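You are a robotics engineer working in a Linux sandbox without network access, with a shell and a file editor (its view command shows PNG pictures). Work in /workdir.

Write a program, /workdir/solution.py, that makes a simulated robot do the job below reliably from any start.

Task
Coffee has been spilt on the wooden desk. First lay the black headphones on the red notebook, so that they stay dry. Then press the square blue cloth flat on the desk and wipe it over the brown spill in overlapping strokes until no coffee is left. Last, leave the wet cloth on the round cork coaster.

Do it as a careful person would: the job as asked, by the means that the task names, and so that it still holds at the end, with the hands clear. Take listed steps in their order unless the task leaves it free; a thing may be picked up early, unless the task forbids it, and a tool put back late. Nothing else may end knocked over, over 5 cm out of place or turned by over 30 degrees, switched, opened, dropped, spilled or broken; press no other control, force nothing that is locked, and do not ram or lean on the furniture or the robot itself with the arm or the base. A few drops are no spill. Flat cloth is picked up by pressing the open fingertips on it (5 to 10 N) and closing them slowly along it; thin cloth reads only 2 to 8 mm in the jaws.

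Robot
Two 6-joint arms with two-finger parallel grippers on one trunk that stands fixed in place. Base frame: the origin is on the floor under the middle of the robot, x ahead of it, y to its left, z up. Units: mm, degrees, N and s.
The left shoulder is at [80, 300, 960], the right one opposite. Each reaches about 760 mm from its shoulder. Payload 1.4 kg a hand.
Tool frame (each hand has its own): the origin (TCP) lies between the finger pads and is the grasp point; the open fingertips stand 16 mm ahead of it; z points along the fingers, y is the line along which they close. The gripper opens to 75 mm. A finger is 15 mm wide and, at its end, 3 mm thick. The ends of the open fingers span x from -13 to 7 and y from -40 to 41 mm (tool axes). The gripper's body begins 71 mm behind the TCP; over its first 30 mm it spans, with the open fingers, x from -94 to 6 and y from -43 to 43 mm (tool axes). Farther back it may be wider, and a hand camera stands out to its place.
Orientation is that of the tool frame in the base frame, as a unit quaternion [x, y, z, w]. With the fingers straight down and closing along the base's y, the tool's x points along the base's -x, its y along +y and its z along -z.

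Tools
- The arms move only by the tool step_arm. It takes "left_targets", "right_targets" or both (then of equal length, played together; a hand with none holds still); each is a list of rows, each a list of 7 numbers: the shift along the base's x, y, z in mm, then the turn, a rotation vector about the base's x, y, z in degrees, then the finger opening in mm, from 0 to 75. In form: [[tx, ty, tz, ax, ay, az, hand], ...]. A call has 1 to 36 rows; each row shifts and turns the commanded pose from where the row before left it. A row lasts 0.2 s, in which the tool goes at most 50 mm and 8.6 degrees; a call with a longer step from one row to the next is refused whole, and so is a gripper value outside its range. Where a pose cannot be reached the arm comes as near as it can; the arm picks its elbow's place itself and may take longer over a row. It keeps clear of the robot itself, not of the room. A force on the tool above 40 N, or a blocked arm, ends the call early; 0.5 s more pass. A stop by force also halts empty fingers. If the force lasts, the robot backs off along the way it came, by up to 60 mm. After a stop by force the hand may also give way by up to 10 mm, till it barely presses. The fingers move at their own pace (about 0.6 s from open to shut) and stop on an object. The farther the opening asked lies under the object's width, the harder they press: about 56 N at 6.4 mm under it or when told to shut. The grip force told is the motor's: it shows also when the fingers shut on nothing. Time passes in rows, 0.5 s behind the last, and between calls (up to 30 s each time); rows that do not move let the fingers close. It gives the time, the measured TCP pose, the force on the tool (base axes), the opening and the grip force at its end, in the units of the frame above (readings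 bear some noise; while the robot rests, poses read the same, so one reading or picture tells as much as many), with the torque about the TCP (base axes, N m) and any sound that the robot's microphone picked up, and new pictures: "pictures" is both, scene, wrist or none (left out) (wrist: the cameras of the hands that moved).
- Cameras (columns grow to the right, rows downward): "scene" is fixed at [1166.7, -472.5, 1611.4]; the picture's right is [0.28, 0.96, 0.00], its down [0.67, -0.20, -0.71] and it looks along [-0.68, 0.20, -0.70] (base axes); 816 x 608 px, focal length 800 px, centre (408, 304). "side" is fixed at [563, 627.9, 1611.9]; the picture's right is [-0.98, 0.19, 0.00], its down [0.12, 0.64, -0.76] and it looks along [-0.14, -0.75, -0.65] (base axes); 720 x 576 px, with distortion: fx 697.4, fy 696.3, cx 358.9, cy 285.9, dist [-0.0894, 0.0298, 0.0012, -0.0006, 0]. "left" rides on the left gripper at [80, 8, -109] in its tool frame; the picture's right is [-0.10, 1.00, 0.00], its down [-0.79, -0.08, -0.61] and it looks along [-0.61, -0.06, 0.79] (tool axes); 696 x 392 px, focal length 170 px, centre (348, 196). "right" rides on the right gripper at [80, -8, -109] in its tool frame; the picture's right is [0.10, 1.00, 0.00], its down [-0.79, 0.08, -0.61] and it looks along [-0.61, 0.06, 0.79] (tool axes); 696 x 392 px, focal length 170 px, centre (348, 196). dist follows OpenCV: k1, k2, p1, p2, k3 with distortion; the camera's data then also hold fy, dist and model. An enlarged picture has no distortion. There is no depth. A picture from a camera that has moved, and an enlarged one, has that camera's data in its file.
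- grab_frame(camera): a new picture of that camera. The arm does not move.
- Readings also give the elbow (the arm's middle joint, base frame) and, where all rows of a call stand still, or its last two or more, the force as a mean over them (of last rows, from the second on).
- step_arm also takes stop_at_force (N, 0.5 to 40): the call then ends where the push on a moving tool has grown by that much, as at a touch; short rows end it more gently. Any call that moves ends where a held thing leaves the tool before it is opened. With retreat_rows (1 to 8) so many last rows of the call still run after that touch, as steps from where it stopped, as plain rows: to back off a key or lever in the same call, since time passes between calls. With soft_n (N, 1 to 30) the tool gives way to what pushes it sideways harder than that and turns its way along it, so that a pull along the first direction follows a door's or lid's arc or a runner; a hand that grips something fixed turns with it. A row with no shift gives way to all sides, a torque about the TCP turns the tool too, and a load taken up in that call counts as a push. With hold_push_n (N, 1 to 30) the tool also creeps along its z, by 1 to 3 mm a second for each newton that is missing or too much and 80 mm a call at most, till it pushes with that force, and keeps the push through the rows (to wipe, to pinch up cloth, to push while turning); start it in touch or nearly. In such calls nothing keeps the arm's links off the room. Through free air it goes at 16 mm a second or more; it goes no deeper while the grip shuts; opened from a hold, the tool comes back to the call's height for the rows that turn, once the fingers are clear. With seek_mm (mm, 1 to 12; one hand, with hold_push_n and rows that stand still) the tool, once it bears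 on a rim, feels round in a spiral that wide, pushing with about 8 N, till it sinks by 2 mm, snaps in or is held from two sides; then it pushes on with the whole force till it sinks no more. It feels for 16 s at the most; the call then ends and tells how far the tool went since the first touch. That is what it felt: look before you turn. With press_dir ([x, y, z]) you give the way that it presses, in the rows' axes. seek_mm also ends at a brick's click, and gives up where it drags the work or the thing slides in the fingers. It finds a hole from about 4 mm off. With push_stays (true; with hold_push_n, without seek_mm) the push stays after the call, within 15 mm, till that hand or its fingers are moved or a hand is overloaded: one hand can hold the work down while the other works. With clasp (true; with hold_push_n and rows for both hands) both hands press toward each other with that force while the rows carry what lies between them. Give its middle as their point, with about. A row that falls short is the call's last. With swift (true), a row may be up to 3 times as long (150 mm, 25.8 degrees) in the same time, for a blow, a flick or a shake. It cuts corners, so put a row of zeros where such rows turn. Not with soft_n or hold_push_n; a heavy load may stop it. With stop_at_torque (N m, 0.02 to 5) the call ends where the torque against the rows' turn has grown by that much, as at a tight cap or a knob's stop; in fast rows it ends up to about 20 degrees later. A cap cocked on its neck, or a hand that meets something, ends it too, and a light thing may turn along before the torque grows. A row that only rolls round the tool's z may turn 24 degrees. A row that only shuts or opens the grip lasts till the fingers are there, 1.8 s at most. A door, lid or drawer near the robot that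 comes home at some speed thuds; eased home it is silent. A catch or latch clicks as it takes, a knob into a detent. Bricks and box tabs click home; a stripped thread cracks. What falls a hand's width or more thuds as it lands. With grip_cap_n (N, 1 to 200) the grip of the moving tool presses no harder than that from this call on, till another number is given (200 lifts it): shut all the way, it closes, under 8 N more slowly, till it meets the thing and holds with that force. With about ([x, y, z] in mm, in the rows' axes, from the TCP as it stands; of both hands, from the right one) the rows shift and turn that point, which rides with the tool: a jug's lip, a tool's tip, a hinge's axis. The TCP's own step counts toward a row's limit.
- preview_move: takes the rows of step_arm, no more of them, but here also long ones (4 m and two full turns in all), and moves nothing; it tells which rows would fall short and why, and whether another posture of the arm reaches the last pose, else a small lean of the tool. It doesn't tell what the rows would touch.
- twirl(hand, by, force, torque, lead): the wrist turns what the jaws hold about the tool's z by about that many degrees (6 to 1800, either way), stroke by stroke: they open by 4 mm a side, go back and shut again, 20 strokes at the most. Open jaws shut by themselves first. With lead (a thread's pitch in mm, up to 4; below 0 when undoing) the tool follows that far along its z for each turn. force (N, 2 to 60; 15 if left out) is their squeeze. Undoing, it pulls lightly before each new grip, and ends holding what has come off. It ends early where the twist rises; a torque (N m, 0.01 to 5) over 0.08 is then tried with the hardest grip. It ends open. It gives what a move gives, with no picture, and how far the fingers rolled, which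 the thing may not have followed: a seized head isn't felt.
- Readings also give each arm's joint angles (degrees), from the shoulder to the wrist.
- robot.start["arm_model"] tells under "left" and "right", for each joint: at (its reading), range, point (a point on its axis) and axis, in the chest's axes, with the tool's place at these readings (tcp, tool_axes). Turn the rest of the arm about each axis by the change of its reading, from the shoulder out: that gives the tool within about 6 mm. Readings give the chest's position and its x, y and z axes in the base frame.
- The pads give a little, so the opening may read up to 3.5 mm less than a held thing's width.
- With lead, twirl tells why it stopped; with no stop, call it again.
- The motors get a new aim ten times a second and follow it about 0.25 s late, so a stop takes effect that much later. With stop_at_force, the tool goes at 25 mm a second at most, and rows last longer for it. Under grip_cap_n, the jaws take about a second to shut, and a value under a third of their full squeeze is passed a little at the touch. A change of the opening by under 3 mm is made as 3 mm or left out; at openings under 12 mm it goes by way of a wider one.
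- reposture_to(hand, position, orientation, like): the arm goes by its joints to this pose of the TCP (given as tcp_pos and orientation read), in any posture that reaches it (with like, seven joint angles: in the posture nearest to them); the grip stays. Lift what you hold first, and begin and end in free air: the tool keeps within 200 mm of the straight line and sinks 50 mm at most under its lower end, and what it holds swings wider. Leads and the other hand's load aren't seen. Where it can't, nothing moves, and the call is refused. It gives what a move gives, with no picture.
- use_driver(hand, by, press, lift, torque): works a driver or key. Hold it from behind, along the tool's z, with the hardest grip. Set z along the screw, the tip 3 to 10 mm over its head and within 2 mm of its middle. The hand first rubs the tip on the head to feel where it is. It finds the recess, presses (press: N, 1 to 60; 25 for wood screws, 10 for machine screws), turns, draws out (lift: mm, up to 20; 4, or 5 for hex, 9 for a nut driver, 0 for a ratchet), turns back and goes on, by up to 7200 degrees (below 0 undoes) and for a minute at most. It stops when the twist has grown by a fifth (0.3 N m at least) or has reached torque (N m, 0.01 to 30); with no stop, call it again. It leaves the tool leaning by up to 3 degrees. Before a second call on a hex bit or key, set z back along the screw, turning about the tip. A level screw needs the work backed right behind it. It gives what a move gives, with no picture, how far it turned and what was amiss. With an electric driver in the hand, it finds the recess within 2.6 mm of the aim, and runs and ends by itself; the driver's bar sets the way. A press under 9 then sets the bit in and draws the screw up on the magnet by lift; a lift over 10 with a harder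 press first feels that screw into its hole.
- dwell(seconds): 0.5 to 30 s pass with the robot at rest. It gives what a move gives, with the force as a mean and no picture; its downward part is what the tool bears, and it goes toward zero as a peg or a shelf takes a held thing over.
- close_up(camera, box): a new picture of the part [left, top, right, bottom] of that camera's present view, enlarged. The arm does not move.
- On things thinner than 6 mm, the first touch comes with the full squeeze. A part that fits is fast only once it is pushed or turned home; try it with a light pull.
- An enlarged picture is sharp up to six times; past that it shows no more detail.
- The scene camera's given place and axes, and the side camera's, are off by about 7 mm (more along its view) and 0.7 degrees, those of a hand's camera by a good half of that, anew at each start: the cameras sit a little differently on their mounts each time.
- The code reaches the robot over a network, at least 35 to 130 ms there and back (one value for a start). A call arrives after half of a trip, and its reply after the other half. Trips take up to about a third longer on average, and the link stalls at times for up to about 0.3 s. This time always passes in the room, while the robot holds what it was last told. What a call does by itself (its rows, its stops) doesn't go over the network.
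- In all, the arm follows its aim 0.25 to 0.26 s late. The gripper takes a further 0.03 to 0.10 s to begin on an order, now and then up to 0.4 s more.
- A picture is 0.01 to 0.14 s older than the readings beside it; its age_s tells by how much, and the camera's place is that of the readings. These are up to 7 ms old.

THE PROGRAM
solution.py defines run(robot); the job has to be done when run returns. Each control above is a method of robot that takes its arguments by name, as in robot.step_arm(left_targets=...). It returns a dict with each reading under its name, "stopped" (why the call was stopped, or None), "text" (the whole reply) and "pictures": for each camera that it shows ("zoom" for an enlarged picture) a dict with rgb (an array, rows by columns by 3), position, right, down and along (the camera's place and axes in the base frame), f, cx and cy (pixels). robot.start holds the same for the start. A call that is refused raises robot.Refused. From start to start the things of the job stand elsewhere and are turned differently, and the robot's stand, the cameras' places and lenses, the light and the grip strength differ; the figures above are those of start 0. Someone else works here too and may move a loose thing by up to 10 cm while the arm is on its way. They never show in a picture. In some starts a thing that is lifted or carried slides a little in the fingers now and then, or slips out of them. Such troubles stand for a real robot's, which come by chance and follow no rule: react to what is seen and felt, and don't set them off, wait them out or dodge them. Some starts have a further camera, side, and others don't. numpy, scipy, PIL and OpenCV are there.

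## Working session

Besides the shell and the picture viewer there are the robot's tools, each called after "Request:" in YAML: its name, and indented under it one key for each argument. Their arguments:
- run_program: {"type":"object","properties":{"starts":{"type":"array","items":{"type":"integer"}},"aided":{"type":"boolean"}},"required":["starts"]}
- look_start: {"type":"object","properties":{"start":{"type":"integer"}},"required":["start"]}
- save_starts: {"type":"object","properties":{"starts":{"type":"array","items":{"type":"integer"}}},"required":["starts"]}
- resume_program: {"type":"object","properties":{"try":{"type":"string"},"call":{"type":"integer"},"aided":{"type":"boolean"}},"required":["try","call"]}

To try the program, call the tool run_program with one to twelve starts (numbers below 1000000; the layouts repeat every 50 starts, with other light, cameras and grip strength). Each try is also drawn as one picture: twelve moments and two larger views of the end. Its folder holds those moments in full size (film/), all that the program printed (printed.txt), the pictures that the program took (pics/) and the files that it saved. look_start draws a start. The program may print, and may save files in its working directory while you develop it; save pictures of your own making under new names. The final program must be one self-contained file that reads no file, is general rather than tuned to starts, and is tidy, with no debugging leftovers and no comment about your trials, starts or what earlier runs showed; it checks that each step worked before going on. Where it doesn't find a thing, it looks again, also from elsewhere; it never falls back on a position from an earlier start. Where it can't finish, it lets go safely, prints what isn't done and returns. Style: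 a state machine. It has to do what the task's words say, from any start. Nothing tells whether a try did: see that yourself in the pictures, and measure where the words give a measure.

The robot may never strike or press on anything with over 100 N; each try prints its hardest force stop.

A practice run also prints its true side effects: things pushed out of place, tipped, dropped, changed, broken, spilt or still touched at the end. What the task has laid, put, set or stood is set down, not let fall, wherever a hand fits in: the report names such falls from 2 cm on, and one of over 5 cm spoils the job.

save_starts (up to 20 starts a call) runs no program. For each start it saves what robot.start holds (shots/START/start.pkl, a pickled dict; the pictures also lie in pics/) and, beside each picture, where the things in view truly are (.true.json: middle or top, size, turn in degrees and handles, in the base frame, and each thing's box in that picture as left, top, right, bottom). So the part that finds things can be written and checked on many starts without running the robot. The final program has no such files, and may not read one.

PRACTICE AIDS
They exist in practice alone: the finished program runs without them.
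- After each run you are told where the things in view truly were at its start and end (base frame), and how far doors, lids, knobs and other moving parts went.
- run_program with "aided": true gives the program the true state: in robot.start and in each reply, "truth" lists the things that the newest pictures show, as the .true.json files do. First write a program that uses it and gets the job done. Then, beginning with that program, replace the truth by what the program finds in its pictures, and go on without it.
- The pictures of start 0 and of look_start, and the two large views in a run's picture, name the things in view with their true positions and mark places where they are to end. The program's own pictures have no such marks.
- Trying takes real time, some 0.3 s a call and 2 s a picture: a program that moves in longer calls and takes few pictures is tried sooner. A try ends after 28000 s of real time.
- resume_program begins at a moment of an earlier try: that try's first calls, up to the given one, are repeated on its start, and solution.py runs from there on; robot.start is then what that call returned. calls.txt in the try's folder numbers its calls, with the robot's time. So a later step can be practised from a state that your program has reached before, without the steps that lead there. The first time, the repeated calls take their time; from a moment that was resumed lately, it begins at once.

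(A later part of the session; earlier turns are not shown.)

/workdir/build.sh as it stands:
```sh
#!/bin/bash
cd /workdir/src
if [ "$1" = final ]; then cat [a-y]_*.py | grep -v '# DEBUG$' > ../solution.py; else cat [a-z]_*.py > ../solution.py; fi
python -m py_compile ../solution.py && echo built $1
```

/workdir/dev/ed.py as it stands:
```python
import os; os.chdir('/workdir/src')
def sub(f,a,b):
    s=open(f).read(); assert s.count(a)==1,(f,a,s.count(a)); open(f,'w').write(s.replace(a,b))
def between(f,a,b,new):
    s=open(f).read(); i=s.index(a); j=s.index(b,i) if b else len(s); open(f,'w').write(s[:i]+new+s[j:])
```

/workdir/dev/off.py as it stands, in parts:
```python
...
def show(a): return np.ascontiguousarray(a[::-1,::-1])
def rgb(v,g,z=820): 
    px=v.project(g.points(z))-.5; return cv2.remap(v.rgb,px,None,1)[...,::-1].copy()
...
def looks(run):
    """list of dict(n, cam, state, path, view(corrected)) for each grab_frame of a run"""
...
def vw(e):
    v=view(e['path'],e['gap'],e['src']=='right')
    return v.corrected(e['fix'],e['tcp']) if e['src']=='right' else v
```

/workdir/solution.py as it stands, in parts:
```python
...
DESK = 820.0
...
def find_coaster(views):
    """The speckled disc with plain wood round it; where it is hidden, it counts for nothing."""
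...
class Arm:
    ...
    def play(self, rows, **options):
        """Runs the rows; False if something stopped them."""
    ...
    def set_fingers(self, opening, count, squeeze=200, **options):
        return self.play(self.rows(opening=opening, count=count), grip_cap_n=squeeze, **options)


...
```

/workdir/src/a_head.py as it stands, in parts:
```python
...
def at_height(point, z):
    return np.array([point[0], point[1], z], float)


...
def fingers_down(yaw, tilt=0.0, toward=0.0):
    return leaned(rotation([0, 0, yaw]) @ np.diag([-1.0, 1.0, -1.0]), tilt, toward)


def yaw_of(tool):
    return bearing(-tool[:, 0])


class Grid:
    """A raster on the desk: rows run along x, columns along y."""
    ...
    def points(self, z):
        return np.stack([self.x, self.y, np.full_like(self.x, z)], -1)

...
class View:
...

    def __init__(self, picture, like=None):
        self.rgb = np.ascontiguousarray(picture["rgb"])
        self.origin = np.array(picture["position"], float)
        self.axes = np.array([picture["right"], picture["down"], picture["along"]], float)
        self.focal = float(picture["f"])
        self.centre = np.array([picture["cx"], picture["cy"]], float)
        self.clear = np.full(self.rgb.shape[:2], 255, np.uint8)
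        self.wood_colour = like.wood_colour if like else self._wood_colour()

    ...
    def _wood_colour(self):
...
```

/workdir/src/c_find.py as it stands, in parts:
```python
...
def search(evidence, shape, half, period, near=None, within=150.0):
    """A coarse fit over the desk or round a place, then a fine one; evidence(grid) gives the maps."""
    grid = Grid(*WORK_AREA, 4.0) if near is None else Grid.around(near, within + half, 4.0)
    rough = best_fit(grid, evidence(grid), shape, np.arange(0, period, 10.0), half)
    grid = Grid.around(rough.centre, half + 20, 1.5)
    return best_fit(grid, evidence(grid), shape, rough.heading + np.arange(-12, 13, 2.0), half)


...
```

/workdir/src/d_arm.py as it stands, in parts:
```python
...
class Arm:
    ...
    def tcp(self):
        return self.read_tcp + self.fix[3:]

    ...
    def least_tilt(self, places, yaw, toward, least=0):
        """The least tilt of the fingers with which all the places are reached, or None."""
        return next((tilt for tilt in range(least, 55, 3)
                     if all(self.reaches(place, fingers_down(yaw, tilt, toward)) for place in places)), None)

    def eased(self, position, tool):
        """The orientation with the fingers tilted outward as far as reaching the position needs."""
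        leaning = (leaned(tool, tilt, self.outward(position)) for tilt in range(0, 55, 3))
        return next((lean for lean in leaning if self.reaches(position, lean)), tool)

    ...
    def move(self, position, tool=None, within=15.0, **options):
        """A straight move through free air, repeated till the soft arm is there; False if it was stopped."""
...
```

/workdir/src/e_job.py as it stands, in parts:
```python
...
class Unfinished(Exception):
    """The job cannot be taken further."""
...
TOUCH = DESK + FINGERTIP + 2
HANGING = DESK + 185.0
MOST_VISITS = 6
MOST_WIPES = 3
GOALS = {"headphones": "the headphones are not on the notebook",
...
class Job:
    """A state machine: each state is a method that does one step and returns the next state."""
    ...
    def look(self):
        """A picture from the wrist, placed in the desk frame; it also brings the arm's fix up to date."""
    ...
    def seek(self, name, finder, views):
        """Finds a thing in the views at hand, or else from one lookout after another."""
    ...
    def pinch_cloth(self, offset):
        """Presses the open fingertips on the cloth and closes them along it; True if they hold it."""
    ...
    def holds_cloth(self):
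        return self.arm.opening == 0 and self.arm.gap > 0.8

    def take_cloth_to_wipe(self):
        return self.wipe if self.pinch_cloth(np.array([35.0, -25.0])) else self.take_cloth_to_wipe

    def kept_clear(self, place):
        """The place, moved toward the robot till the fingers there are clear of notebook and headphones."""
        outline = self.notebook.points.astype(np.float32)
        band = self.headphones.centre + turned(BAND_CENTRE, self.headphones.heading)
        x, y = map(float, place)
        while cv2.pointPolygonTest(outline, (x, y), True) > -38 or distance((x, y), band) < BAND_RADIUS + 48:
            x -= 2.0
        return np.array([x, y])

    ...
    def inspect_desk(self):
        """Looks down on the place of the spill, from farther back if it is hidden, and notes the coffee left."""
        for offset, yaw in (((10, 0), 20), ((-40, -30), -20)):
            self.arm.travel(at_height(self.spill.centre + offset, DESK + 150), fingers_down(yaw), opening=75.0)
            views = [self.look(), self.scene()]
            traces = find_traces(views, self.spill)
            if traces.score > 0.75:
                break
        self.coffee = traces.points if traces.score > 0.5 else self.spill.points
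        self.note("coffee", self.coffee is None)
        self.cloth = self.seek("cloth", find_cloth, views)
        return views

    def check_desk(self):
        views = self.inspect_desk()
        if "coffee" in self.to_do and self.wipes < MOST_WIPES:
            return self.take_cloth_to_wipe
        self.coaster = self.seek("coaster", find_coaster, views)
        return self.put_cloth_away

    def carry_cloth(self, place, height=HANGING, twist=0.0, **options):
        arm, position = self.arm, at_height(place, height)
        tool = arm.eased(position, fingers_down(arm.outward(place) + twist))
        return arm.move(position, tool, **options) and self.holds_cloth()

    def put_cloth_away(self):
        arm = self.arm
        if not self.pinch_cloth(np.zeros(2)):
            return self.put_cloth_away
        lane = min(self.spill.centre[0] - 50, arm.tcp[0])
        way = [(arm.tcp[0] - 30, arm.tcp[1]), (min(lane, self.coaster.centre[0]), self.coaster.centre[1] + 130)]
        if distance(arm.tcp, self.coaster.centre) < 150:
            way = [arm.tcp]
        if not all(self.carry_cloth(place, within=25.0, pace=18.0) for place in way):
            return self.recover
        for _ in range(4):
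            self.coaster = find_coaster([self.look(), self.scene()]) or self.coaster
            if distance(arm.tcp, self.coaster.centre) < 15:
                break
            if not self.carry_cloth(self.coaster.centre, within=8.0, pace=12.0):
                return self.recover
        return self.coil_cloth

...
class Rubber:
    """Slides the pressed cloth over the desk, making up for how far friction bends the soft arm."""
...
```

Request:
run_program:
  starts: [25,27,28,29]
  aided: true

```text
start 25: the program ran to its end; ended at 192 s after 118 calls; force stops 0; side effects: none; picture: runs/018_start25/film.png
truly, at the start (base frame, mm): headphones middle [721.0, -395.0, 862.0], turned -90.0 degrees; notebook middle [676.0, -89.0, 826.0], turned -70.0 degrees; cleaning cloth middle [423.0, 148.0, 821.0], its own corners [[313.0, 248.0, 821.0], [326.0, 41.0, 821.0], [525.0, 51.0, 821.0], [512.0, 258.0, 822.0]], 100% lying open; coaster middle [392.0, -323.0, 823.0], turned 61.0 degrees; memory card middle [585.0, 70.0, 825.0], turned -82.0 degrees; memory card middle [585.0, 110.0, 825.0], turned -89.0 degrees; card tray middle [585.0, 110.0, 825.0], turned -90.0 degrees; memory card middle [585.0, 150.0, 825.0], turned -96.0 degrees; usb stick middle [581.0, 220.0, 824.0], turned -90.0 degrees; microphone middle [518.0, -736.0, 1200.0], turned to 0.0 degrees (shut 0.0, open 25.0); foam windscreen middle [482.0, -735.0, 1249.0], turned -162.0 degrees; usb stick middle [586.0, 265.0, 824.0], turned -78.0 degrees
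truly, at the end (base frame, mm): headphones middle [680.0, -89.0, 875.0], turned -61.0 degrees; notebook middle [676.0, -89.0, 826.0], turned -70.0 degrees; cleaning cloth middle [398.0, -328.0, 838.0], its own corners [[396.0, -291.0, 827.0], [338.0, -296.0, 821.0], [358.0, -370.0, 825.0], [469.0, -294.0, 821.0]], 25% lying open; coaster middle [392.0, -323.0, 823.0], turned 61.0 degrees
truly, parts that move: microphone turns from 0 (shut) to 25 (open) degrees: 0 at the start, 0 to 0 on the way, 0 at the end; ctrl key slides from 0 (shut) to 2 (open) mm: -0 at the start, -0 to -0 on the way, -0 at the end; fn key slides from 0 (shut) to 2 (open) mm: -0 at the start, -0 to -0 on the way, -0 at the end; shift key slides from 0 (shut) to 2 (open) mm: -0 at the start, -0 to -0 on the way, -0 at the end; alt key slides from 0 (shut) to 2 (open) mm: -0 at the start, -0 to -0 on the way, -0 at the end; caps key slides from 0 (shut) to 2 (open) mm: -0 at the start, -0 to -0 on the way, -0 at the end; letter z key slides from 0 (shut) to 2 (open) mm: -0 at the start, -0 to -0 on the way, -0 at the end; letter x key slides from 0 (shut) to 2 (open) mm: -0 at the start, -0 to -0 on the way, -0 at the end
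The job is done.
survey grasp_hea lay_headp check_hea take_clot wipe check_des take_clot wipe check_des put_cloth coil_clot check_all

start 27: the program ran to its end; ended at 182 s after 112 calls; force stops 0; side effects: none; picture: runs/018_start27/film.png
truly, at the start (base frame, mm): headphones middle [721.0, -445.0, 862.0], turned -90.0 degrees; notebook middle [666.0, -144.0, 826.0], turned -177.0 degrees; cleaning cloth middle [423.0, 98.0, 821.0], its own corners [[313.0, 198.0, 821.0], [326.0, -9.0, 821.0], [525.0, 2.0, 821.0], [512.0, 208.0, 822.0]], 100% lying open; coaster middle [438.0, -563.0, 823.0], turned -64.0 degrees; usb stick middle [585.0, 215.0, 824.0], turned -78.0 degrees; usb stick middle [581.0, 170.0, 824.0], turned -90.0 degrees; memory card middle [585.0, 100.0, 825.0], turned -96.0 degrees; memory card middle [585.0, 60.0, 825.0], turned -89.0 degrees; card tray middle [585.0, 60.0, 825.0], turned -90.0 degrees; pen middle [655.0, 150.0, 825.0], turned -83.0 degrees; spare windscreen middle [705.0, 260.0, 868.0], turned -90.0 degrees; memory card middle [585.0, 20.0, 825.0], turned -82.0 degrees
truly, at the end (base frame, mm): headphones middle [672.0, -152.0, 875.0], turned -111.0 degrees; notebook middle [666.0, -144.0, 826.0], turned -177.0 degrees; cleaning cloth middle [434.0, -560.0, 839.0], its own corners [[485.0, -562.0, 827.0], [397.0, -497.0, 821.0], [401.0, -571.0, 827.0], [506.0, -596.0, 822.0]], 30% lying open; coaster middle [438.0, -563.0, 823.0], turned -64.0 degrees
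truly, parts that move: microphone turns from 0 (shut) to 25 (open) degrees: 0 at the start, 0 to 0 on the way, 0 at the end; ctrl key slides from 0 (shut) to 2 (open) mm: -0 at the start, -0 to -0 on the way, -0 at the end; fn key slides from 0 (shut) to 2 (open) mm: -0 at the start, -0 to -0 on the way, -0 at the end; shift key slides from 0 (shut) to 2 (open) mm: -0 at the start, -0 to -0 on the way, -0 at the end; alt key slides from 0 (shut) to 2 (open) mm: -0 at the start, -0 to -0 on the way, -0 at the end; caps key slides from 0 (shut) to 2 (open) mm: -0 at the start, -0 to -0 on the way, -0 at the end; tab key slides from 0 (shut) to 2 (open) mm: -0 at the start, -0 to -0 on the way, -0 at the end; letter z key slides from 0 (shut) to 2 (open) mm: -0 at the start, -0 to -0 on the way, -0 at the end
The job is done.
survey grasp_hea lay_headp check_hea take_clot wipe check_des take_clot wipe check_des put_cloth coil_clot check_all

start 28: the program ran to its end; ended at 188 s after 111 calls; force stops 0; side effects: none; picture: runs/018_start28/film.png
truly, at the start (base frame, mm): headphones middle [671.0, -445.0, 862.0], turned -90.0 degrees; notebook middle [600.0, -182.0, 826.0], turned -178.0 degrees; cleaning cloth middle [373.0, 98.0, 821.0], its own corners [[263.0, 198.0, 821.0], [276.0, -9.0, 821.0], [475.0, 1.0, 821.0], [462.0, 208.0, 822.0]], 100% lying open; coaster middle [357.0, -319.0, 823.0], turned -35.0 degrees; usb stick middle [536.0, 215.0, 824.0], turned -78.0 degrees; usb stick middle [531.0, 170.0, 824.0], turned -90.0 degrees; memory card middle [535.0, 100.0, 825.0], turned -96.0 degrees; spare windscreen middle [655.0, 260.0, 868.0], turned -90.0 degrees; memory card middle [535.0, 60.0, 825.0], turned -89.0 degrees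; card tray middle [535.0, 60.0, 825.0], turned -90.0 degrees; pen middle [605.0, 150.0, 825.0], turned -83.0 degrees; memory card middle [535.0, 20.0, 825.0], turned -82.0 degrees; rechargeable cell middle [675.0, 192.0, 831.0], turned -90.0 degrees; rechargeable cell middle [675.0, 162.0, 831.0], turned -90.0 degrees; cell tray middle [675.0, 145.0, 827.0], turned -90.0 degrees; rechargeable cell middle [675.0, 132.0, 831.0], turned -90.0 degrees
truly, at the end (base frame, mm): headphones middle [600.0, -175.0, 875.0], turned -101.0 degrees; notebook middle [600.0, -182.0, 826.0], turned -178.0 degrees; cleaning cloth middle [365.0, -321.0, 837.0], its own corners [[425.0, -297.0, 821.0], [278.0, -302.0, 821.0], [333.0, -344.0, 827.0], [413.0, -303.0, 829.0]], 28% lying open; coaster middle [357.0, -319.0, 823.0], turned -35.0 degrees
truly, parts that move: microphone turns from 0 (shut) to 25 (open) degrees: 0 at the start, 0 to 0 on the way, 0 at the end; ctrl key slides from 0 (shut) to 2 (open) mm: -0 at the start, -0 to -0 on the way, -0 at the end; fn key slides from 0 (shut) to 2 (open) mm: -0 at the start, -0 to -0 on the way, -0 at the end; shift key slides from 0 (shut) to 2 (open) mm: -0 at the start, -0 to -0 on the way, -0 at the end; alt key slides from 0 (shut) to 2 (open) mm: -0 at the start, -0 to -0 on the way, -0 at the end; caps key slides from 0 (shut) to 2 (open) mm: -0 at the start, -0 to -0 on the way, -0 at the end; letter z key slides from 0 (shut) to 2 (open) mm: -0 at the start, -0 to -0 on the way, -0 at the end; tab key slides from 0 (shut) to 2 (open) mm: -0 at the start, -0 to -0 on the way, -0 at the end
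The job is done.
survey grasp_hea lay_headp check_hea take_clot wipe check_des take_clot wipe check_des put_cloth coil_clot check_all

start 29: the program ran to its end; ended at 192 s after 120 calls; force stops 0; side effects: none; picture: runs/018_start29/film.png
truly, at the start (base frame, mm): headphones middle [721.0, -445.0, 862.0], turned -90.0 degrees; notebook middle [641.0, -195.0, 826.0], turned -11.0 degrees; cleaning cloth middle [423.0, 98.0, 821.0], its own corners [[313.0, 198.0, 821.0], [326.0, -9.0, 821.0], [525.0, 1.0, 821.0], [512.0, 208.0, 822.0]], 100% lying open; coaster middle [394.0, -365.0, 823.0], turned -9.0 degrees; usb stick middle [586.0, 215.0, 824.0], turned -78.0 degrees; usb stick middle [581.0, 170.0, 824.0], turned -90.0 degrees; memory card middle [585.0, 100.0, 825.0], turned -96.0 degrees; memory card middle [585.0, 60.0, 825.0], turned -89.0 degrees; card tray middle [585.0, 60.0, 825.0], turned -90.0 degrees; pen middle [655.0, 150.0, 825.0], turned -83.0 degrees; spare windscreen middle [705.0, 260.0, 868.0], turned -90.0 degrees; memory card middle [585.0, 20.0, 825.0], turned -82.0 degrees
truly, at the end (base frame, mm): headphones middle [647.0, -217.0, 875.0], turned -108.0 degrees; notebook middle [641.0, -195.0, 826.0], turned -11.0 degrees; cleaning cloth middle [391.0, -364.0, 841.0], its own corners [[400.0, -323.0, 832.0], [330.0, -415.0, 821.0], [363.0, -416.0, 821.0], [420.0, -391.0, 827.0]], 25% lying open; coaster middle [394.0, -365.0, 823.0], turned -9.0 degrees
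truly, parts that move: microphone turns from 0 (shut) to 25 (open) degrees: 0 at the start, 0 to 0 on the way, 0 at the end; ctrl key slides from 0 (shut) to 2 (open) mm: -0 at the start, -0 to -0 on the way, -0 at the end; fn key slides from 0 (shut) to 2 (open) mm: -0 at the start, -0 to -0 on the way, -0 at the end; shift key slides from 0 (shut) to 2 (open) mm: -0 at the start, -0 to -0 on the way, -0 at the end; alt key slides from 0 (shut) to 2 (open) mm: -0 at the start, -0 to -0 on the way, -0 at the end; caps key slides from 0 (shut) to 2 (open) mm: -0 at the start, -0 to -0 on the way, -0 at the end; tab key slides from 0 (shut) to 2 (open) mm: -0 at the start, -0 to -0 on the way, -0 at the end; tick key slides from 0 (shut) to 2 (open) mm: -0 at the start, -0 to -0 on the way, -0 at the end
The job is done.
survey grasp_hea lay_headp check_hea take_clot wipe check_des take_clot wipe check_des put_cloth coil_clot check_all
```

```bash
cd /workdir; ./build.sh; grep -h "traces\|SHIFT\|find_spill" runs/018_*/log.txt; cd dev; python - <<'E'
from off import *
import re
rows=[]
for s in(25,27,28,29):
    run=f'018_start{s}'; L=looks(run); sp=np.array(eval(re.search(r'find_spill: (\[.*?\])',open(f'/workdir/runs/{run}/log.txt').read())[1]))
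    g=Grid((sp[0]-110,sp[1]-150),(sp[0]+110,sp[1]+150),.6)
    es=[e for e in L if e['state']=='check_desk' and e['cam']=='right']+[[e for e in L if e['state']=='check_all' and e['cam']=='right'][-1]]
    rows.append(np.hstack([show(rgb(vw(e),g)) for e in (es[0],es[-2],es[-1])]))
cv2.imwrite('/workdir/out/a.png',np.vstack(rows))
E
```

```text
built
      find_spill: [472.6, -127.2] h=0 s=4700.00
SHIFT [-47.1, 43.3]
SHIFT [56.1, -44.3]
      traces seen=1.00 320 cells [473.6, -175.7]..[496.1, -115.7]
SHIFT [-32.3, -79.7]
      traces seen=1.00 None
SHIFT [-61.0, -49.9]
      traces seen=1.00 None
      find_spill: [462.8, -173.9] h=0 s=4872.00
SHIFT [-98.8, -5.4]
SHIFT [25.7, 90.6]
      traces seen=1.00 33 cells [481.8, -205.9]..[487.8, -195.4]
SHIFT [-58.5, 74.8]
      traces seen=1.00 None
SHIFT [-18.4, -67.6]
      traces seen=1.00 None
      find_spill: [423.3, -185.1] h=0 s=4652.00
SHIFT [-65.5, 6.3]
SHIFT [-78.4, -22.0]
      traces seen=1.00 723 cells [407.8, -230.6]..[460.3, -158.6]
SHIFT [-23.0, 76.4]
      traces seen=1.00 None
SHIFT [-78.9, 23.2]
      traces seen=1.00 None
      find_spill: [472.0, -163.6] h=0 s=4444.00
SHIFT [-78.1, -41.8]
SHIFT [31.7, -64.3]
      traces seen=1.00 45 cells [437.0, -188.1]..[446.0, -177.6]
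SHIFT [8.7, -69.4]
      traces seen=1.00 None
SHIFT [-79.8, -35.8]
      traces seen=1.00 None
```

View /workdir/out/a.png

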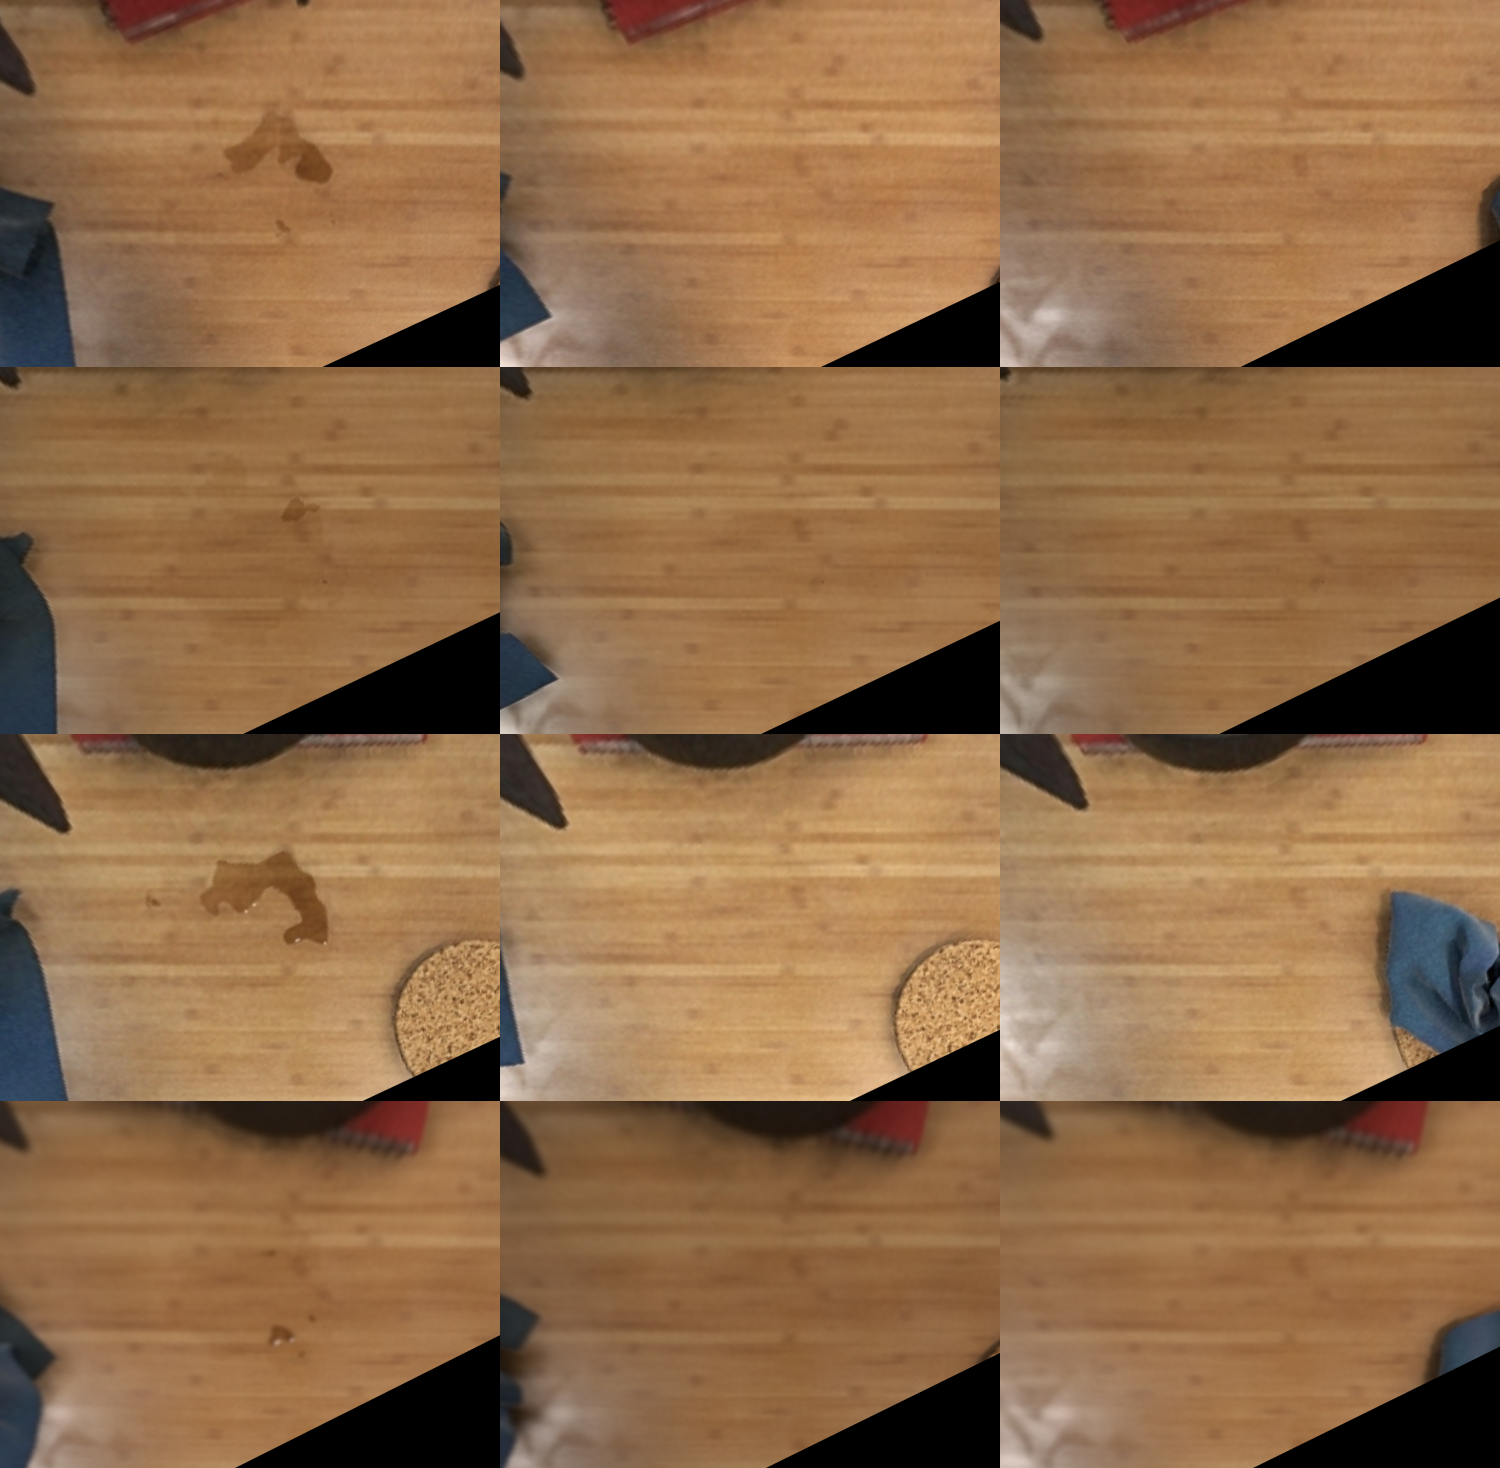

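```bash
cd /workdir/dev; python - <<'E'
from ed import *
f='e_job.py'
between(f,"    def wipe(self):","        if tilt is None:\n            raise Unfinished(\"the coffee is out",'''    @staticmethod
    def lanes_over(points):
        """The x of overlapping strokes that cover the points."""
        low, high = np.percentile(points[:, 0], [1, 99])
        middle, count = (low + high) / 2, max(2, int(np.ceil((high - low - 27) / 28)) + 1)
        return list(np.linspace(min(low + 12, middle - 12), max(high - 15, middle + 12), count))

    def wipe(self):
        """Three passes of strokes along y; then the cloth is slid aside and left, to bare the desk for a look."""
        arm = self.arm
        self.wipes += 1
        lanes = self.lanes_over(self.coffee) + self.lanes_over(self.spill.points)[::-1] + self.lanes_over(self.coffee)
        stained = np.r_[self.coffee, self.spill.points][:, 1]
        ends = (stained.min() - 10, stained.max() + 18)
        aside = self.spill.centre + [-15, 205]
        outward = arm.outward(self.spill.centre)
        yaw = np.clip(yaw_of(arm.tool), outward + 20, outward + 70)
        corners = [at_height((max(lanes), y), TOUCH - 20) for y in (ends[0] - 25, ends[1] + 25)]
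        tilt = arm.least_tilt(corners + [at_height(aside + [0, 20], TOUCH - 20)], yaw, outward, least=6)
''')
between(f,"        strokes = [(lanes[0], ends[1] + 50)]","        for number, end in enumerate(strokes",'''        strokes = [(lanes[0], ends[1] + 50)] + [(lane, ends[number % 2]) for number, lane in enumerate(lanes)]
''')
E
python - <<'E'
from off import *
import re
ims=[]
for run in ['016_start%d'%s for s in(12,13,15,17,19,22,23,24)]+['018_start28','018_start25']:
    L=looks(run); sp=np.array(eval(re.search(r'find_spill: (\[.*?\])',open(f'/workdir/runs/{run}/log.txt').read())[1]))
    g=Grid((sp[0]-170,sp[1]-40),(sp[0]+90,sp[1]+330),1.)
    a=[e for e in L if e['state']=='check_all' and e['cam']=='scene'][0]; b=[e for e in L if e['state']=='check_all' and e['cam']=='right'][-1]
    ims.append(np.vstack([show(rgb(vw(e),g)) for e in (a,b)]))
cv2.imwrite('/workdir/out/a.png',np.vstack([np.hstack(ims[:5]),np.hstack(ims[5:])]))
E
cd ..; ./build.sh
```

```text
built
```

View /workdir/out/a.png

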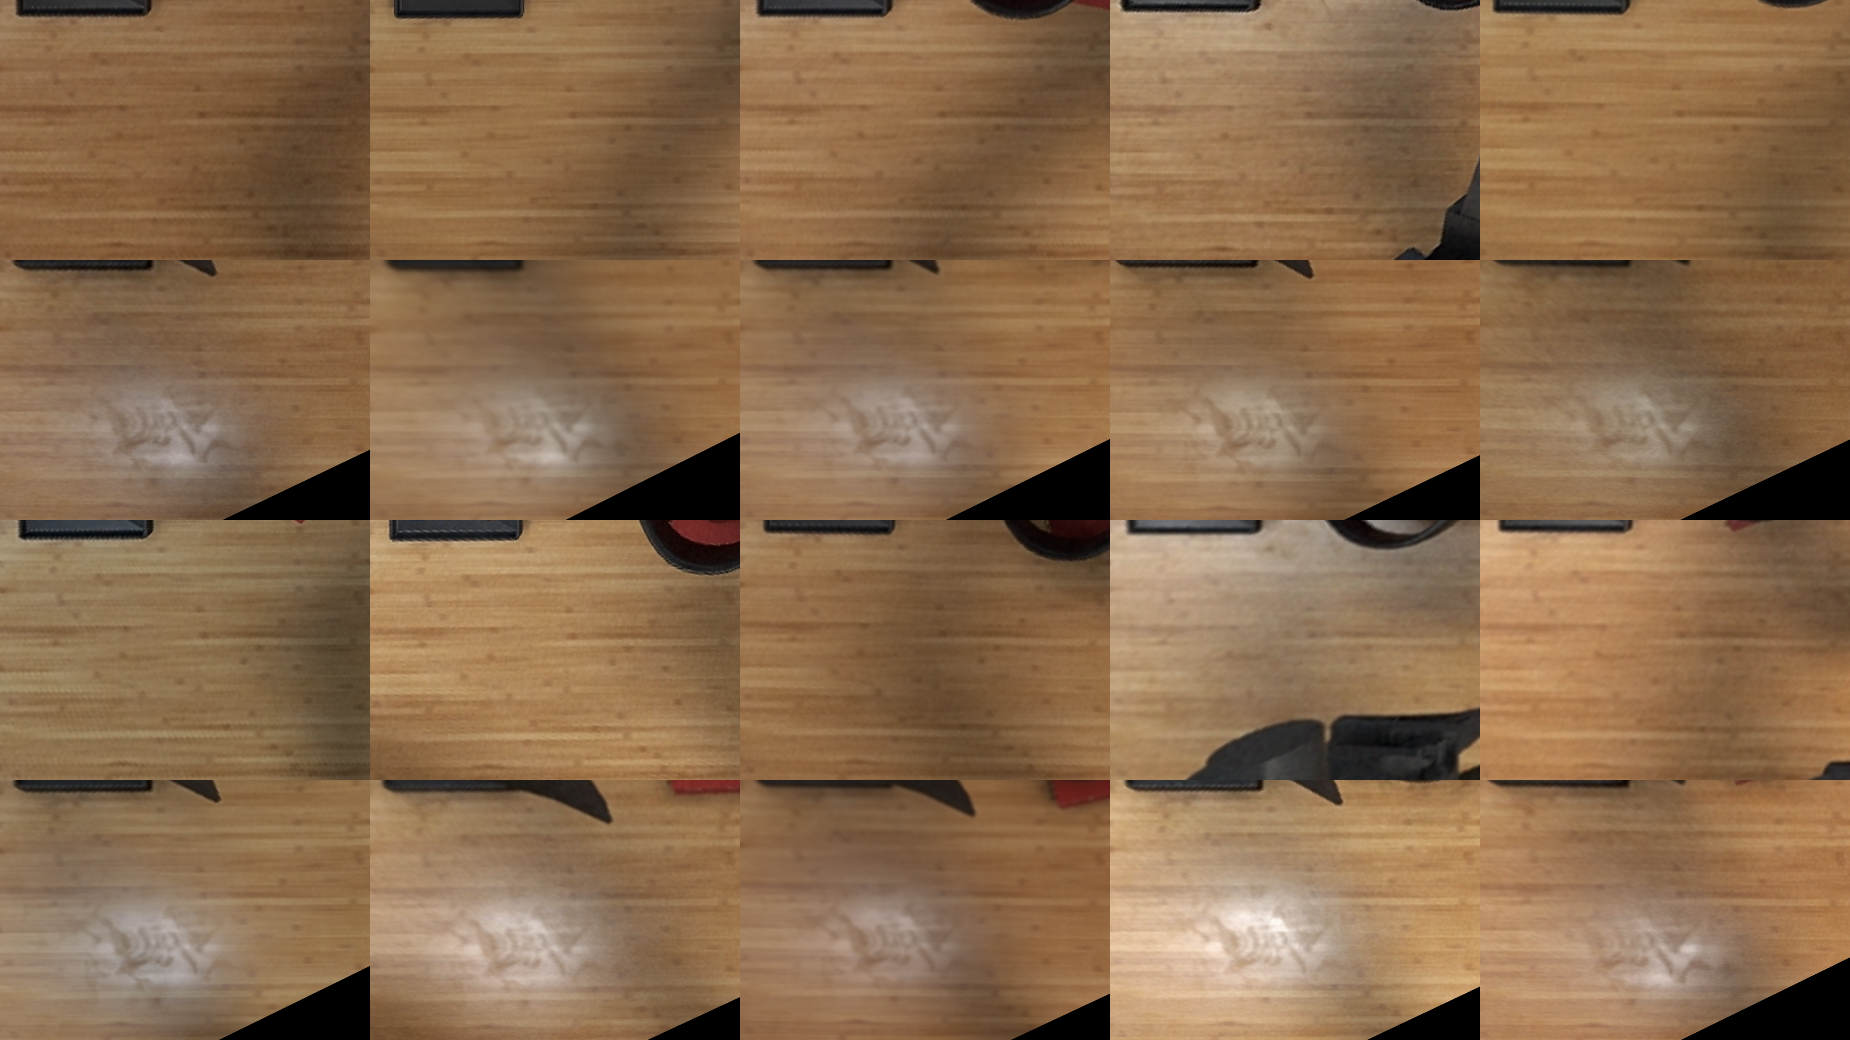

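```bash
cd /workdir; grep -h "traces seen" runs/01[2368]_*/log.txt | awk '{print $2}' | sort | uniq -c; cd dev; python - <<'E'
from ed import *
f='e_job.py'
sub(f,"            if traces.score > 0.75:\n","            if traces.score > 0.9:\n")
sub(f,"traces.points if traces.score > 0.5 else","traces.points if traces.score > 0.9 else")
sub(f,"MOST_WIPES = 3","MOST_WIPES = 4")
between(f,"    def take_cloth_to_wipe(self):","    def kept_clear(self",'''    def carry_cloth(self, place, height=HANGING, twist=0.0, **options):
        arm, position = self.arm, at_height(place, height)
        tool = arm.eased(position, fingers_down(arm.outward(place) + twist))
        return arm.move(position, tool, **options) and self.holds_cloth()

    def take_cloth_to_wipe(self):
        """Pinches the cloth; unless it lies on the spill's left, where it can be slid, it is lifted there."""
        if not self.pinch_cloth(np.array([35.0, -25.0])):
            return self.take_cloth_to_wipe
        if self.arm.tcp[1] < self.spill.centre[1] - 70:
            start = self.spill.centre + [-40, 110]
            way = ((self.arm.tcp, HANGING), (start, HANGING), (start, TOUCH + 8))
            if not all(self.carry_cloth(place, height, within=15.0, pace=14.0) for place, height in way):
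                return self.recover
        return self.wipe

''')
between(f,"        return self.put_cloth_away\n\n    def carry_cloth","    def put_cloth_away(self):","        return self.put_cloth_away\n\n")
sub('a_head.py',"picture, like=None):","picture):")
sub('a_head.py',"like.wood_colour if like else self._wood_colour()","self._wood_colour()")
E
cd ..; ./build.sh; sed -n '/# -- states: the cloth/,/^class Rubber/p' src/e_job.py | sed -n '48,200p'
```

```text
     62 seen=1.00
built
        return self.arm.opening == 0 and self.arm.gap > 0.8

    def carry_cloth(self, place, height=HANGING, twist=0.0, **options):
        arm, position = self.arm, at_height(place, height)
        tool = arm.eased(position, fingers_down(arm.outward(place) + twist))
        return arm.move(position, tool, **options) and self.holds_cloth()

    def take_cloth_to_wipe(self):
        """Pinches the cloth; unless it lies on the spill's left, where it can be slid, it is lifted there."""
        if not self.pinch_cloth(np.array([35.0, -25.0])):
            return self.take_cloth_to_wipe
        if self.arm.tcp[1] < self.spill.centre[1] - 70:
            start = self.spill.centre + [-40, 110]
            way = ((self.arm.tcp, HANGING), (start, HANGING), (start, TOUCH + 8))
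            if not all(self.carry_cloth(place, height, within=15.0, pace=14.0) for place, height in way):
                return self.recover
        return self.wipe

    def kept_clear(self, place):
        """The place, moved toward the robot till the fingers there are clear of notebook and headphones."""
        outline = self.notebook.points.astype(np.float32)
        band = self.headphones.centre + turned(BAND_CENTRE, self.headphones.heading)
        x, y = map(float, place)
        while cv2.pointPolygonTest(outline, (x, y), True) > -38 or distance((x, y), band) < BAND_RADIUS + 48:
            x -= 2.0
        return np.array([x, y])

    @staticmethod
    def lanes_over(points):
        """The x of overlapping strokes that cover the points."""
        low, high = np.percentile(points[:, 0], [1, 99])
        middle, count = (low + high) / 2, max(2, int(np.ceil((high - low - 27) / 28)) + 1)
        return list(np.linspace(min(low + 12, middle - 12), max(high - 15, middle + 12), count))

    def wipe(self):
        """Three passes of strokes along y; then the cloth is slid aside and left, to bare the desk for a look."""
        arm = self.arm
        self.wipes += 1
        lanes = self.lanes_over(self.coffee) + self.lanes_over(self.spill.points)[::-1] + self.lanes_over(self.coffee)
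        stained = np.r_[self.coffee, self.spill.points][:, 1]
        ends = (stained.min() - 10, stained.max() + 18)
        aside = self.spill.centre + [-15, 205]
        outward = arm.outward(self.spill.centre)
        yaw = np.clip(yaw_of(arm.tool), outward + 20, outward + 70)
        corners = [at_height((max(lanes), y), TOUCH - 20) for y in (ends[0] - 25, ends[1] + 25)]
        tilt = arm.least_tilt(corners + [at_height(aside + [0, 20], TOUCH - 20)], yaw, outward, least=6)
        if tilt is None:
            raise Unfinished("the coffee is out of reach")
        rubber = Rubber(arm, fingers_down(yaw, tilt, outward), self.kept_clear)
        strokes = [(lanes[0], ends[1] + 50)] + [(lane, ends[number % 2]) for number, lane in enumerate(lanes)]
        for number, end in enumerate(strokes + [aside]):
            if not (rubber.rub_to(end) and self.holds_cloth()):
                break
            if number == 0:
                self.look()
        self.let_go()
        return self.check_desk

    def inspect_desk(self):
        """Looks down on the place of the spill, from farther back if it is hidden, and notes the coffee left."""
        for offset, yaw in (((10, 0), 20), ((-40, -30), -20)):
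            self.arm.travel(at_height(self.spill.centre + offset, DESK + 150), fingers_down(yaw), opening=75.0)
            views = [self.look(), self.scene()]
            traces = find_traces(views, self.spill)
            if traces.score > 0.9:
                break
        self.coffee = traces.points if traces.score > 0.9 else self.spill.points
        self.note("coffee", self.coffee is None)
        self.cloth = self.seek("cloth", find_cloth, views)
        return views

    def check_desk(self):
        views = self.inspect_desk()
        if "coffee" in self.to_do and self.wipes < MOST_WIPES:
            return self.take_cloth_to_wipe
        self.coaster = self.seek("coaster", find_coaster, views)
        return self.put_cloth_away

    def put_cloth_away(self):
        arm = self.arm
        if not self.pinch_cloth(np.zeros(2)):
            return self.put_cloth_away
        lane = min(self.spill.centre[0] - 50, arm.tcp[0])
        way = [(arm.tcp[0] - 30, arm.tcp[1]), (min(lane, self.coaster.centre[0]), self.coaster.centre[1] + 130)]
        if distance(arm.tcp, self.coaster.centre) < 150:
            way = [arm.tcp]
        if not all(self.carry_cloth(place, within=25.0, pace=18.0) for place in way):
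            return self.recover
        for _ in range(4):
            self.coaster = find_coaster([self.look(), self.scene()]) or self.coaster
            if distance(arm.tcp, self.coaster.centre) < 15:
                break
            if not self.carry_cloth(self.coaster.centre, within=8.0, pace=12.0):
                return self.recover
        return self.coil_cloth

    def coil_cloth(self):
        """Lowers the hanging cloth while turning it, so that it winds up in a small heap on the coaster."""
        heights = np.linspace(HANGING, COASTER_TOP + FINGERTIP + 10, 5)
        for height, twist in zip(heights, np.linspace(-70, 90, 5)):
            if not self.carry_cloth(self.coaster.centre, height, twist, within=12.0, pace=6.0):
                return self.recover
        self.release()
        return self.check_all

    def check_all(self):
        near = [self.look(), self.scene()]
        views = self.inspect_desk()
        self.cloth = find_cloth(near, DESK + 18) or self.cloth
        bare = find_coaster(near + views)
        if bare and bare.score > 0.85 and distance(bare.centre, self.cloth.centre) > COASTER_RADIUS:
            self.coaster = bare
        self.note("cloth", distance(self.cloth.centre, self.coaster.centre) < 36)
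        self.notebook = find_notebook(views, self.notebook.centre) or self.notebook
        self.headphones = self.spot_headphones(views, self.notebook.centre) or self.headphones
        self.note("headphones", self.headphones_lie_well(slack=15.0))
        if "headphones" in self.to_do:
            return self.grasp_headphones
        if "coffee" in self.to_do and self.wipes < MOST_WIPES:
            return self.take_cloth_to_wipe
        if "cloth" in self.to_do:
            return self.put_cloth_away
        self.arm.travel(*RIGHT_REST, within=60.0)
        return None


class Rubber:
```

```bash
cd /workdir/dev; python - <<'E'
from ed import *
sub('e_job.py','''        self.coaster = self.seek("coaster", find_coaster, views)
        return self.put_cloth_away''','''        self.coaster = find_coaster(views) or self.coaster
        return self.put_cloth_away''')
E
cd /workdir; ./build.sh; cat >> solution.py <<'E'

# ---- experiment: coffee noticed late, cloth lost on the way
_check_desk = Job.check_desk
def check_desk(self):
    s = _check_desk(self)
    return self.put_cloth_away if self.wipes == 1 else s
_rub = Rubber.rub_to
_N = [0, 0]
def rub_to(self, end):
    _N[0] += 1
    if _R.job.wipes == 1 and 2 < _N[0] and abs(end[1] - _R.job.spill.centre[1] - 205) > 1: return True
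    return _rub(self, end)
_carry = Job.carry_cloth
def carry_cloth(self, place, *a, **k):
    if self.wipes == 2:
        _N[1] += 1
        if _N[1] == 2:
            _carry(self, (self.arm.tcp[:2] + np.array(place[:2])) / 2, DESK + 60, within=25.0)
            self.arm.set_fingers(30.0, 3); self.arm.play(self.arm.rows((0, 0, 100))); self.arm.set_fingers(0.0, 3)
    return _carry(self, place, *a, **k)
Job.check_desk, Rubber.rub_to, Job.carry_cloth = check_desk, rub_to, carry_cloth
E
```

```text
built
```

Request:
run_program:
  starts: [53,72,78]
  aided: true

```text
start 53: the program ran to its end; ended at 141 s after 80 calls; force stops 0; side effects: none; picture: runs/019_start53/film.png
truly, at the start (base frame, mm): headphones middle [721.0, -395.0, 862.0], turned -90.0 degrees; notebook middle [686.0, -125.0, 826.0], turned 85.0 degrees; cleaning cloth middle [423.0, 148.0, 821.0], its own corners [[313.0, 248.0, 821.0], [326.0, 41.0, 821.0], [525.0, 51.0, 821.0], [512.0, 258.0, 822.0]], 100% lying open; coaster middle [449.0, -310.0, 823.0], turned 99.0 degrees; usb stick middle [586.0, 265.0, 824.0], turned -78.0 degrees; usb stick middle [581.0, 220.0, 824.0], turned -90.0 degrees; memory card middle [585.0, 150.0, 825.0], turned -96.0 degrees; memory card middle [585.0, 110.0, 825.0], turned -89.0 degrees; card tray middle [585.0, 110.0, 825.0], turned -90.0 degrees; memory card middle [585.0, 70.0, 825.0], turned -82.0 degrees; pen middle [655.0, 200.0, 825.0], turned -83.0 degrees; foam windscreen middle [482.0, -735.0, 1249.0], turned -162.0 degrees; microphone middle [518.0, -736.0, 1200.0], turned to 0.0 degrees (shut 0.0, open 25.0); spare windscreen middle [705.0, 310.0, 868.0], turned -90.0 degrees
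truly, at the end (base frame, mm): headphones middle [694.0, -145.0, 875.0], turned -123.0 degrees; notebook middle [686.0, -125.0, 826.0], turned 85.0 degrees; cleaning cloth middle [455.0, -329.0, 839.0], its own corners [[488.0, -296.0, 827.0], [391.0, -349.0, 822.0], [444.0, -311.0, 827.0], [485.0, -326.0, 828.0]], 24% lying open; coaster middle [449.0, -310.0, 823.0], turned 100.0 degrees
truly, parts that move: microphone turns from 0 (shut) to 25 (open) degrees: 0 at the start, 0 to 0 on the way, 0 at the end; ctrl key slides from 0 (shut) to 2 (open) mm: -0 at the start, -0 to -0 on the way, -0 at the end; fn key slides from 0 (shut) to 2 (open) mm: -0 at the start, -0 to -0 on the way, -0 at the end; alt key slides from 0 (shut) to 2 (open) mm: -0 at the start, -0 to -0 on the way, -0 at the end; shift key slides from 0 (shut) to 2 (open) mm: -0 at the start, -0 to -0 on the way, -0 at the end; letter z key slides from 0 (shut) to 2 (open) mm: -0 at the start, -0 to -0 on the way, -0 at the end; caps key slides from 0 (shut) to 2 (open) mm: -0 at the start, -0 to -0 on the way, -0 at the end; letter x key slides from 0 (shut) to 2 (open) mm: -0 at the start, -0 to -0 on the way, -0 at the end
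The job is done.
survey grasp_hea lay_headp check_hea take_clot wipe check_des put_cloth coil_clot check_all

start 72: the program ran to its end; ended at 355 s after 196 calls; force stops 0; side effects: none; picture: runs/019_start72/film.png
truly, at the start (base frame, mm): headphones middle [671.0, -495.0, 862.0], turned -90.0 degrees; notebook middle [640.0, -232.0, 826.0], turned 46.0 degrees; cleaning cloth middle [373.0, 48.0, 821.0], its own corners [[263.0, 148.0, 821.0], [276.0, -59.0, 821.0], [475.0, -48.0, 821.0], [462.0, 158.0, 822.0]], 100% lying open; coaster middle [390.0, -629.0, 823.0], turned -99.0 degrees; usb stick middle [535.0, 165.0, 824.0], turned -78.0 degrees; usb stick middle [531.0, 120.0, 824.0], turned -90.0 degrees; spare windscreen middle [655.0, 210.0, 868.0], turned -90.0 degrees; memory card middle [535.0, 50.0, 825.0], turned -96.0 degrees; pen middle [605.0, 100.0, 825.0], turned -83.0 degrees; memory card middle [535.0, 10.0, 825.0], turned -89.0 degrees; card tray middle [535.0, 10.0, 825.0], turned -90.0 degrees; rechargeable cell middle [675.0, 142.0, 831.0], turned -90.0 degrees; memory card middle [535.0, -30.0, 825.0], turned -82.0 degrees
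truly, at the end (base frame, mm): headphones middle [641.0, -229.0, 875.0], turned -94.0 degrees; notebook middle [640.0, -232.0, 826.0], turned 46.0 degrees; cleaning cloth middle [351.0, -630.0, 838.0], its own corners [[414.0, -605.0, 827.0], [307.0, -590.0, 841.0], [393.0, -598.0, 831.0], [380.0, -624.0, 846.0]], 19% lying open; coaster middle [380.0, -623.0, 823.0], turned -100.0 degrees
truly, parts that move: ctrl key slides from 0 (shut) to 2 (open) mm: -0 at the start, -0 to -0 on the way, -0 at the end; microphone turns from 0 (shut) to 25 (open) degrees: 0 at the start, 0 to 0 on the way, 0 at the end; fn key slides from 0 (shut) to 2 (open) mm: -0 at the start, -0 to -0 on the way, -0 at the end; shift key slides from 0 (shut) to 2 (open) mm: -0 at the start, -0 to -0 on the way, -0 at the end; caps key slides from 0 (shut) to 2 (open) mm: -0 at the start, -0 to -0 on the way, -0 at the end; alt key slides from 0 (shut) to 2 (open) mm: -0 at the start, -0 to -0 on the way, -0 at the end; letter z key slides from 0 (shut) to 2 (open) mm: -0 at the start, -0 to -0 on the way, -0 at the end; tab key slides from 0 (shut) to 2 (open) mm: -0 at the start, -0 to -0 on the way, -0 at the end
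The job is done.
survey grasp_hea lay_headp check_hea take_clot wipe check_des put_cloth coil_clot check_all take_clot wipe check_des put_cloth recover check_all take_clot wipe check_des put_cloth coil_clot check_all

start 78: the program ran to its end; ended at 275 s after 163 calls; force stops 0; side effects: none; picture: runs/019_start78/film.png
truly, at the start (base frame, mm): headphones middle [671.0, -445.0, 862.0], turned -90.0 degrees; notebook middle [600.0, -182.0, 826.0], turned -178.0 degrees; cleaning cloth middle [373.0, 98.0, 821.0], its own corners [[263.0, 198.0, 821.0], [276.0, -9.0, 821.0], [475.0, 1.0, 821.0], [462.0, 208.0, 822.0]], 100% lying open; coaster middle [357.0, -319.0, 823.0], turned -35.0 degrees; usb stick middle [536.0, 215.0, 824.0], turned -78.0 degrees; usb stick middle [531.0, 170.0, 824.0], turned -90.0 degrees; memory card middle [535.0, 100.0, 825.0], turned -96.0 degrees; spare windscreen middle [655.0, 260.0, 868.0], turned -90.0 degrees; memory card middle [535.0, 60.0, 825.0], turned -89.0 degrees; pen middle [605.0, 150.0, 825.0], turned -83.0 degrees; card tray middle [535.0, 60.0, 825.0], turned -90.0 degrees; memory card middle [535.0, 20.0, 825.0], turned -82.0 degrees; rechargeable cell middle [675.0, 192.0, 831.0], turned -90.0 degrees; rechargeable cell middle [675.0, 162.0, 831.0], turned -90.0 degrees; cell tray middle [675.0, 145.0, 827.0], turned -90.0 degrees; rechargeable cell middle [675.0, 132.0, 831.0], turned -90.0 degrees
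truly, at the end (base frame, mm): headphones middle [602.0, -182.0, 875.0], turned -94.0 degrees; notebook middle [600.0, -182.0, 826.0], turned -178.0 degrees; cleaning cloth middle [347.0, -325.0, 839.0], its own corners [[391.0, -316.0, 831.0], [386.0, -249.0, 826.0], [315.0, -319.0, 827.0], [325.0, -368.0, 828.0]], 27% lying open; coaster middle [356.0, -322.0, 823.0], turned -35.0 degrees
truly, parts that move: ctrl key slides from 0 (shut) to 2 (open) mm: -0 at the start, -0 to -0 on the way, -0 at the end; fn key slides from 0 (shut) to 2 (open) mm: -0 at the start, -0 to -0 on the way, -0 at the end; shift key slides from 0 (shut) to 2 (open) mm: -0 at the start, -0 to -0 on the way, -0 at the end; alt key slides from 0 (shut) to 2 (open) mm: -0 at the start, -0 to -0 on the way, -0 at the end; caps key slides from 0 (shut) to 2 (open) mm: -0 at the start, -0 to -0 on the way, -0 at the end; letter z key slides from 0 (shut) to 2 (open) mm: -0 at the start, -0 to -0 on the way, -0 at the end; tab key slides from 0 (shut) to 2 (open) mm: -0 at the start, -0 to -0 on the way, -0 at the end; letter a key slides from 0 (shut) to 2 (open) mm: -0 at the start, -0 to -0 on the way, -0 at the end
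The job is done.
survey grasp_hea lay_headp check_hea take_clot wipe check_des put_cloth coil_clot check_all take_clot wipe check_des put_cloth recover check_all put_cloth coil_clot check_all
```

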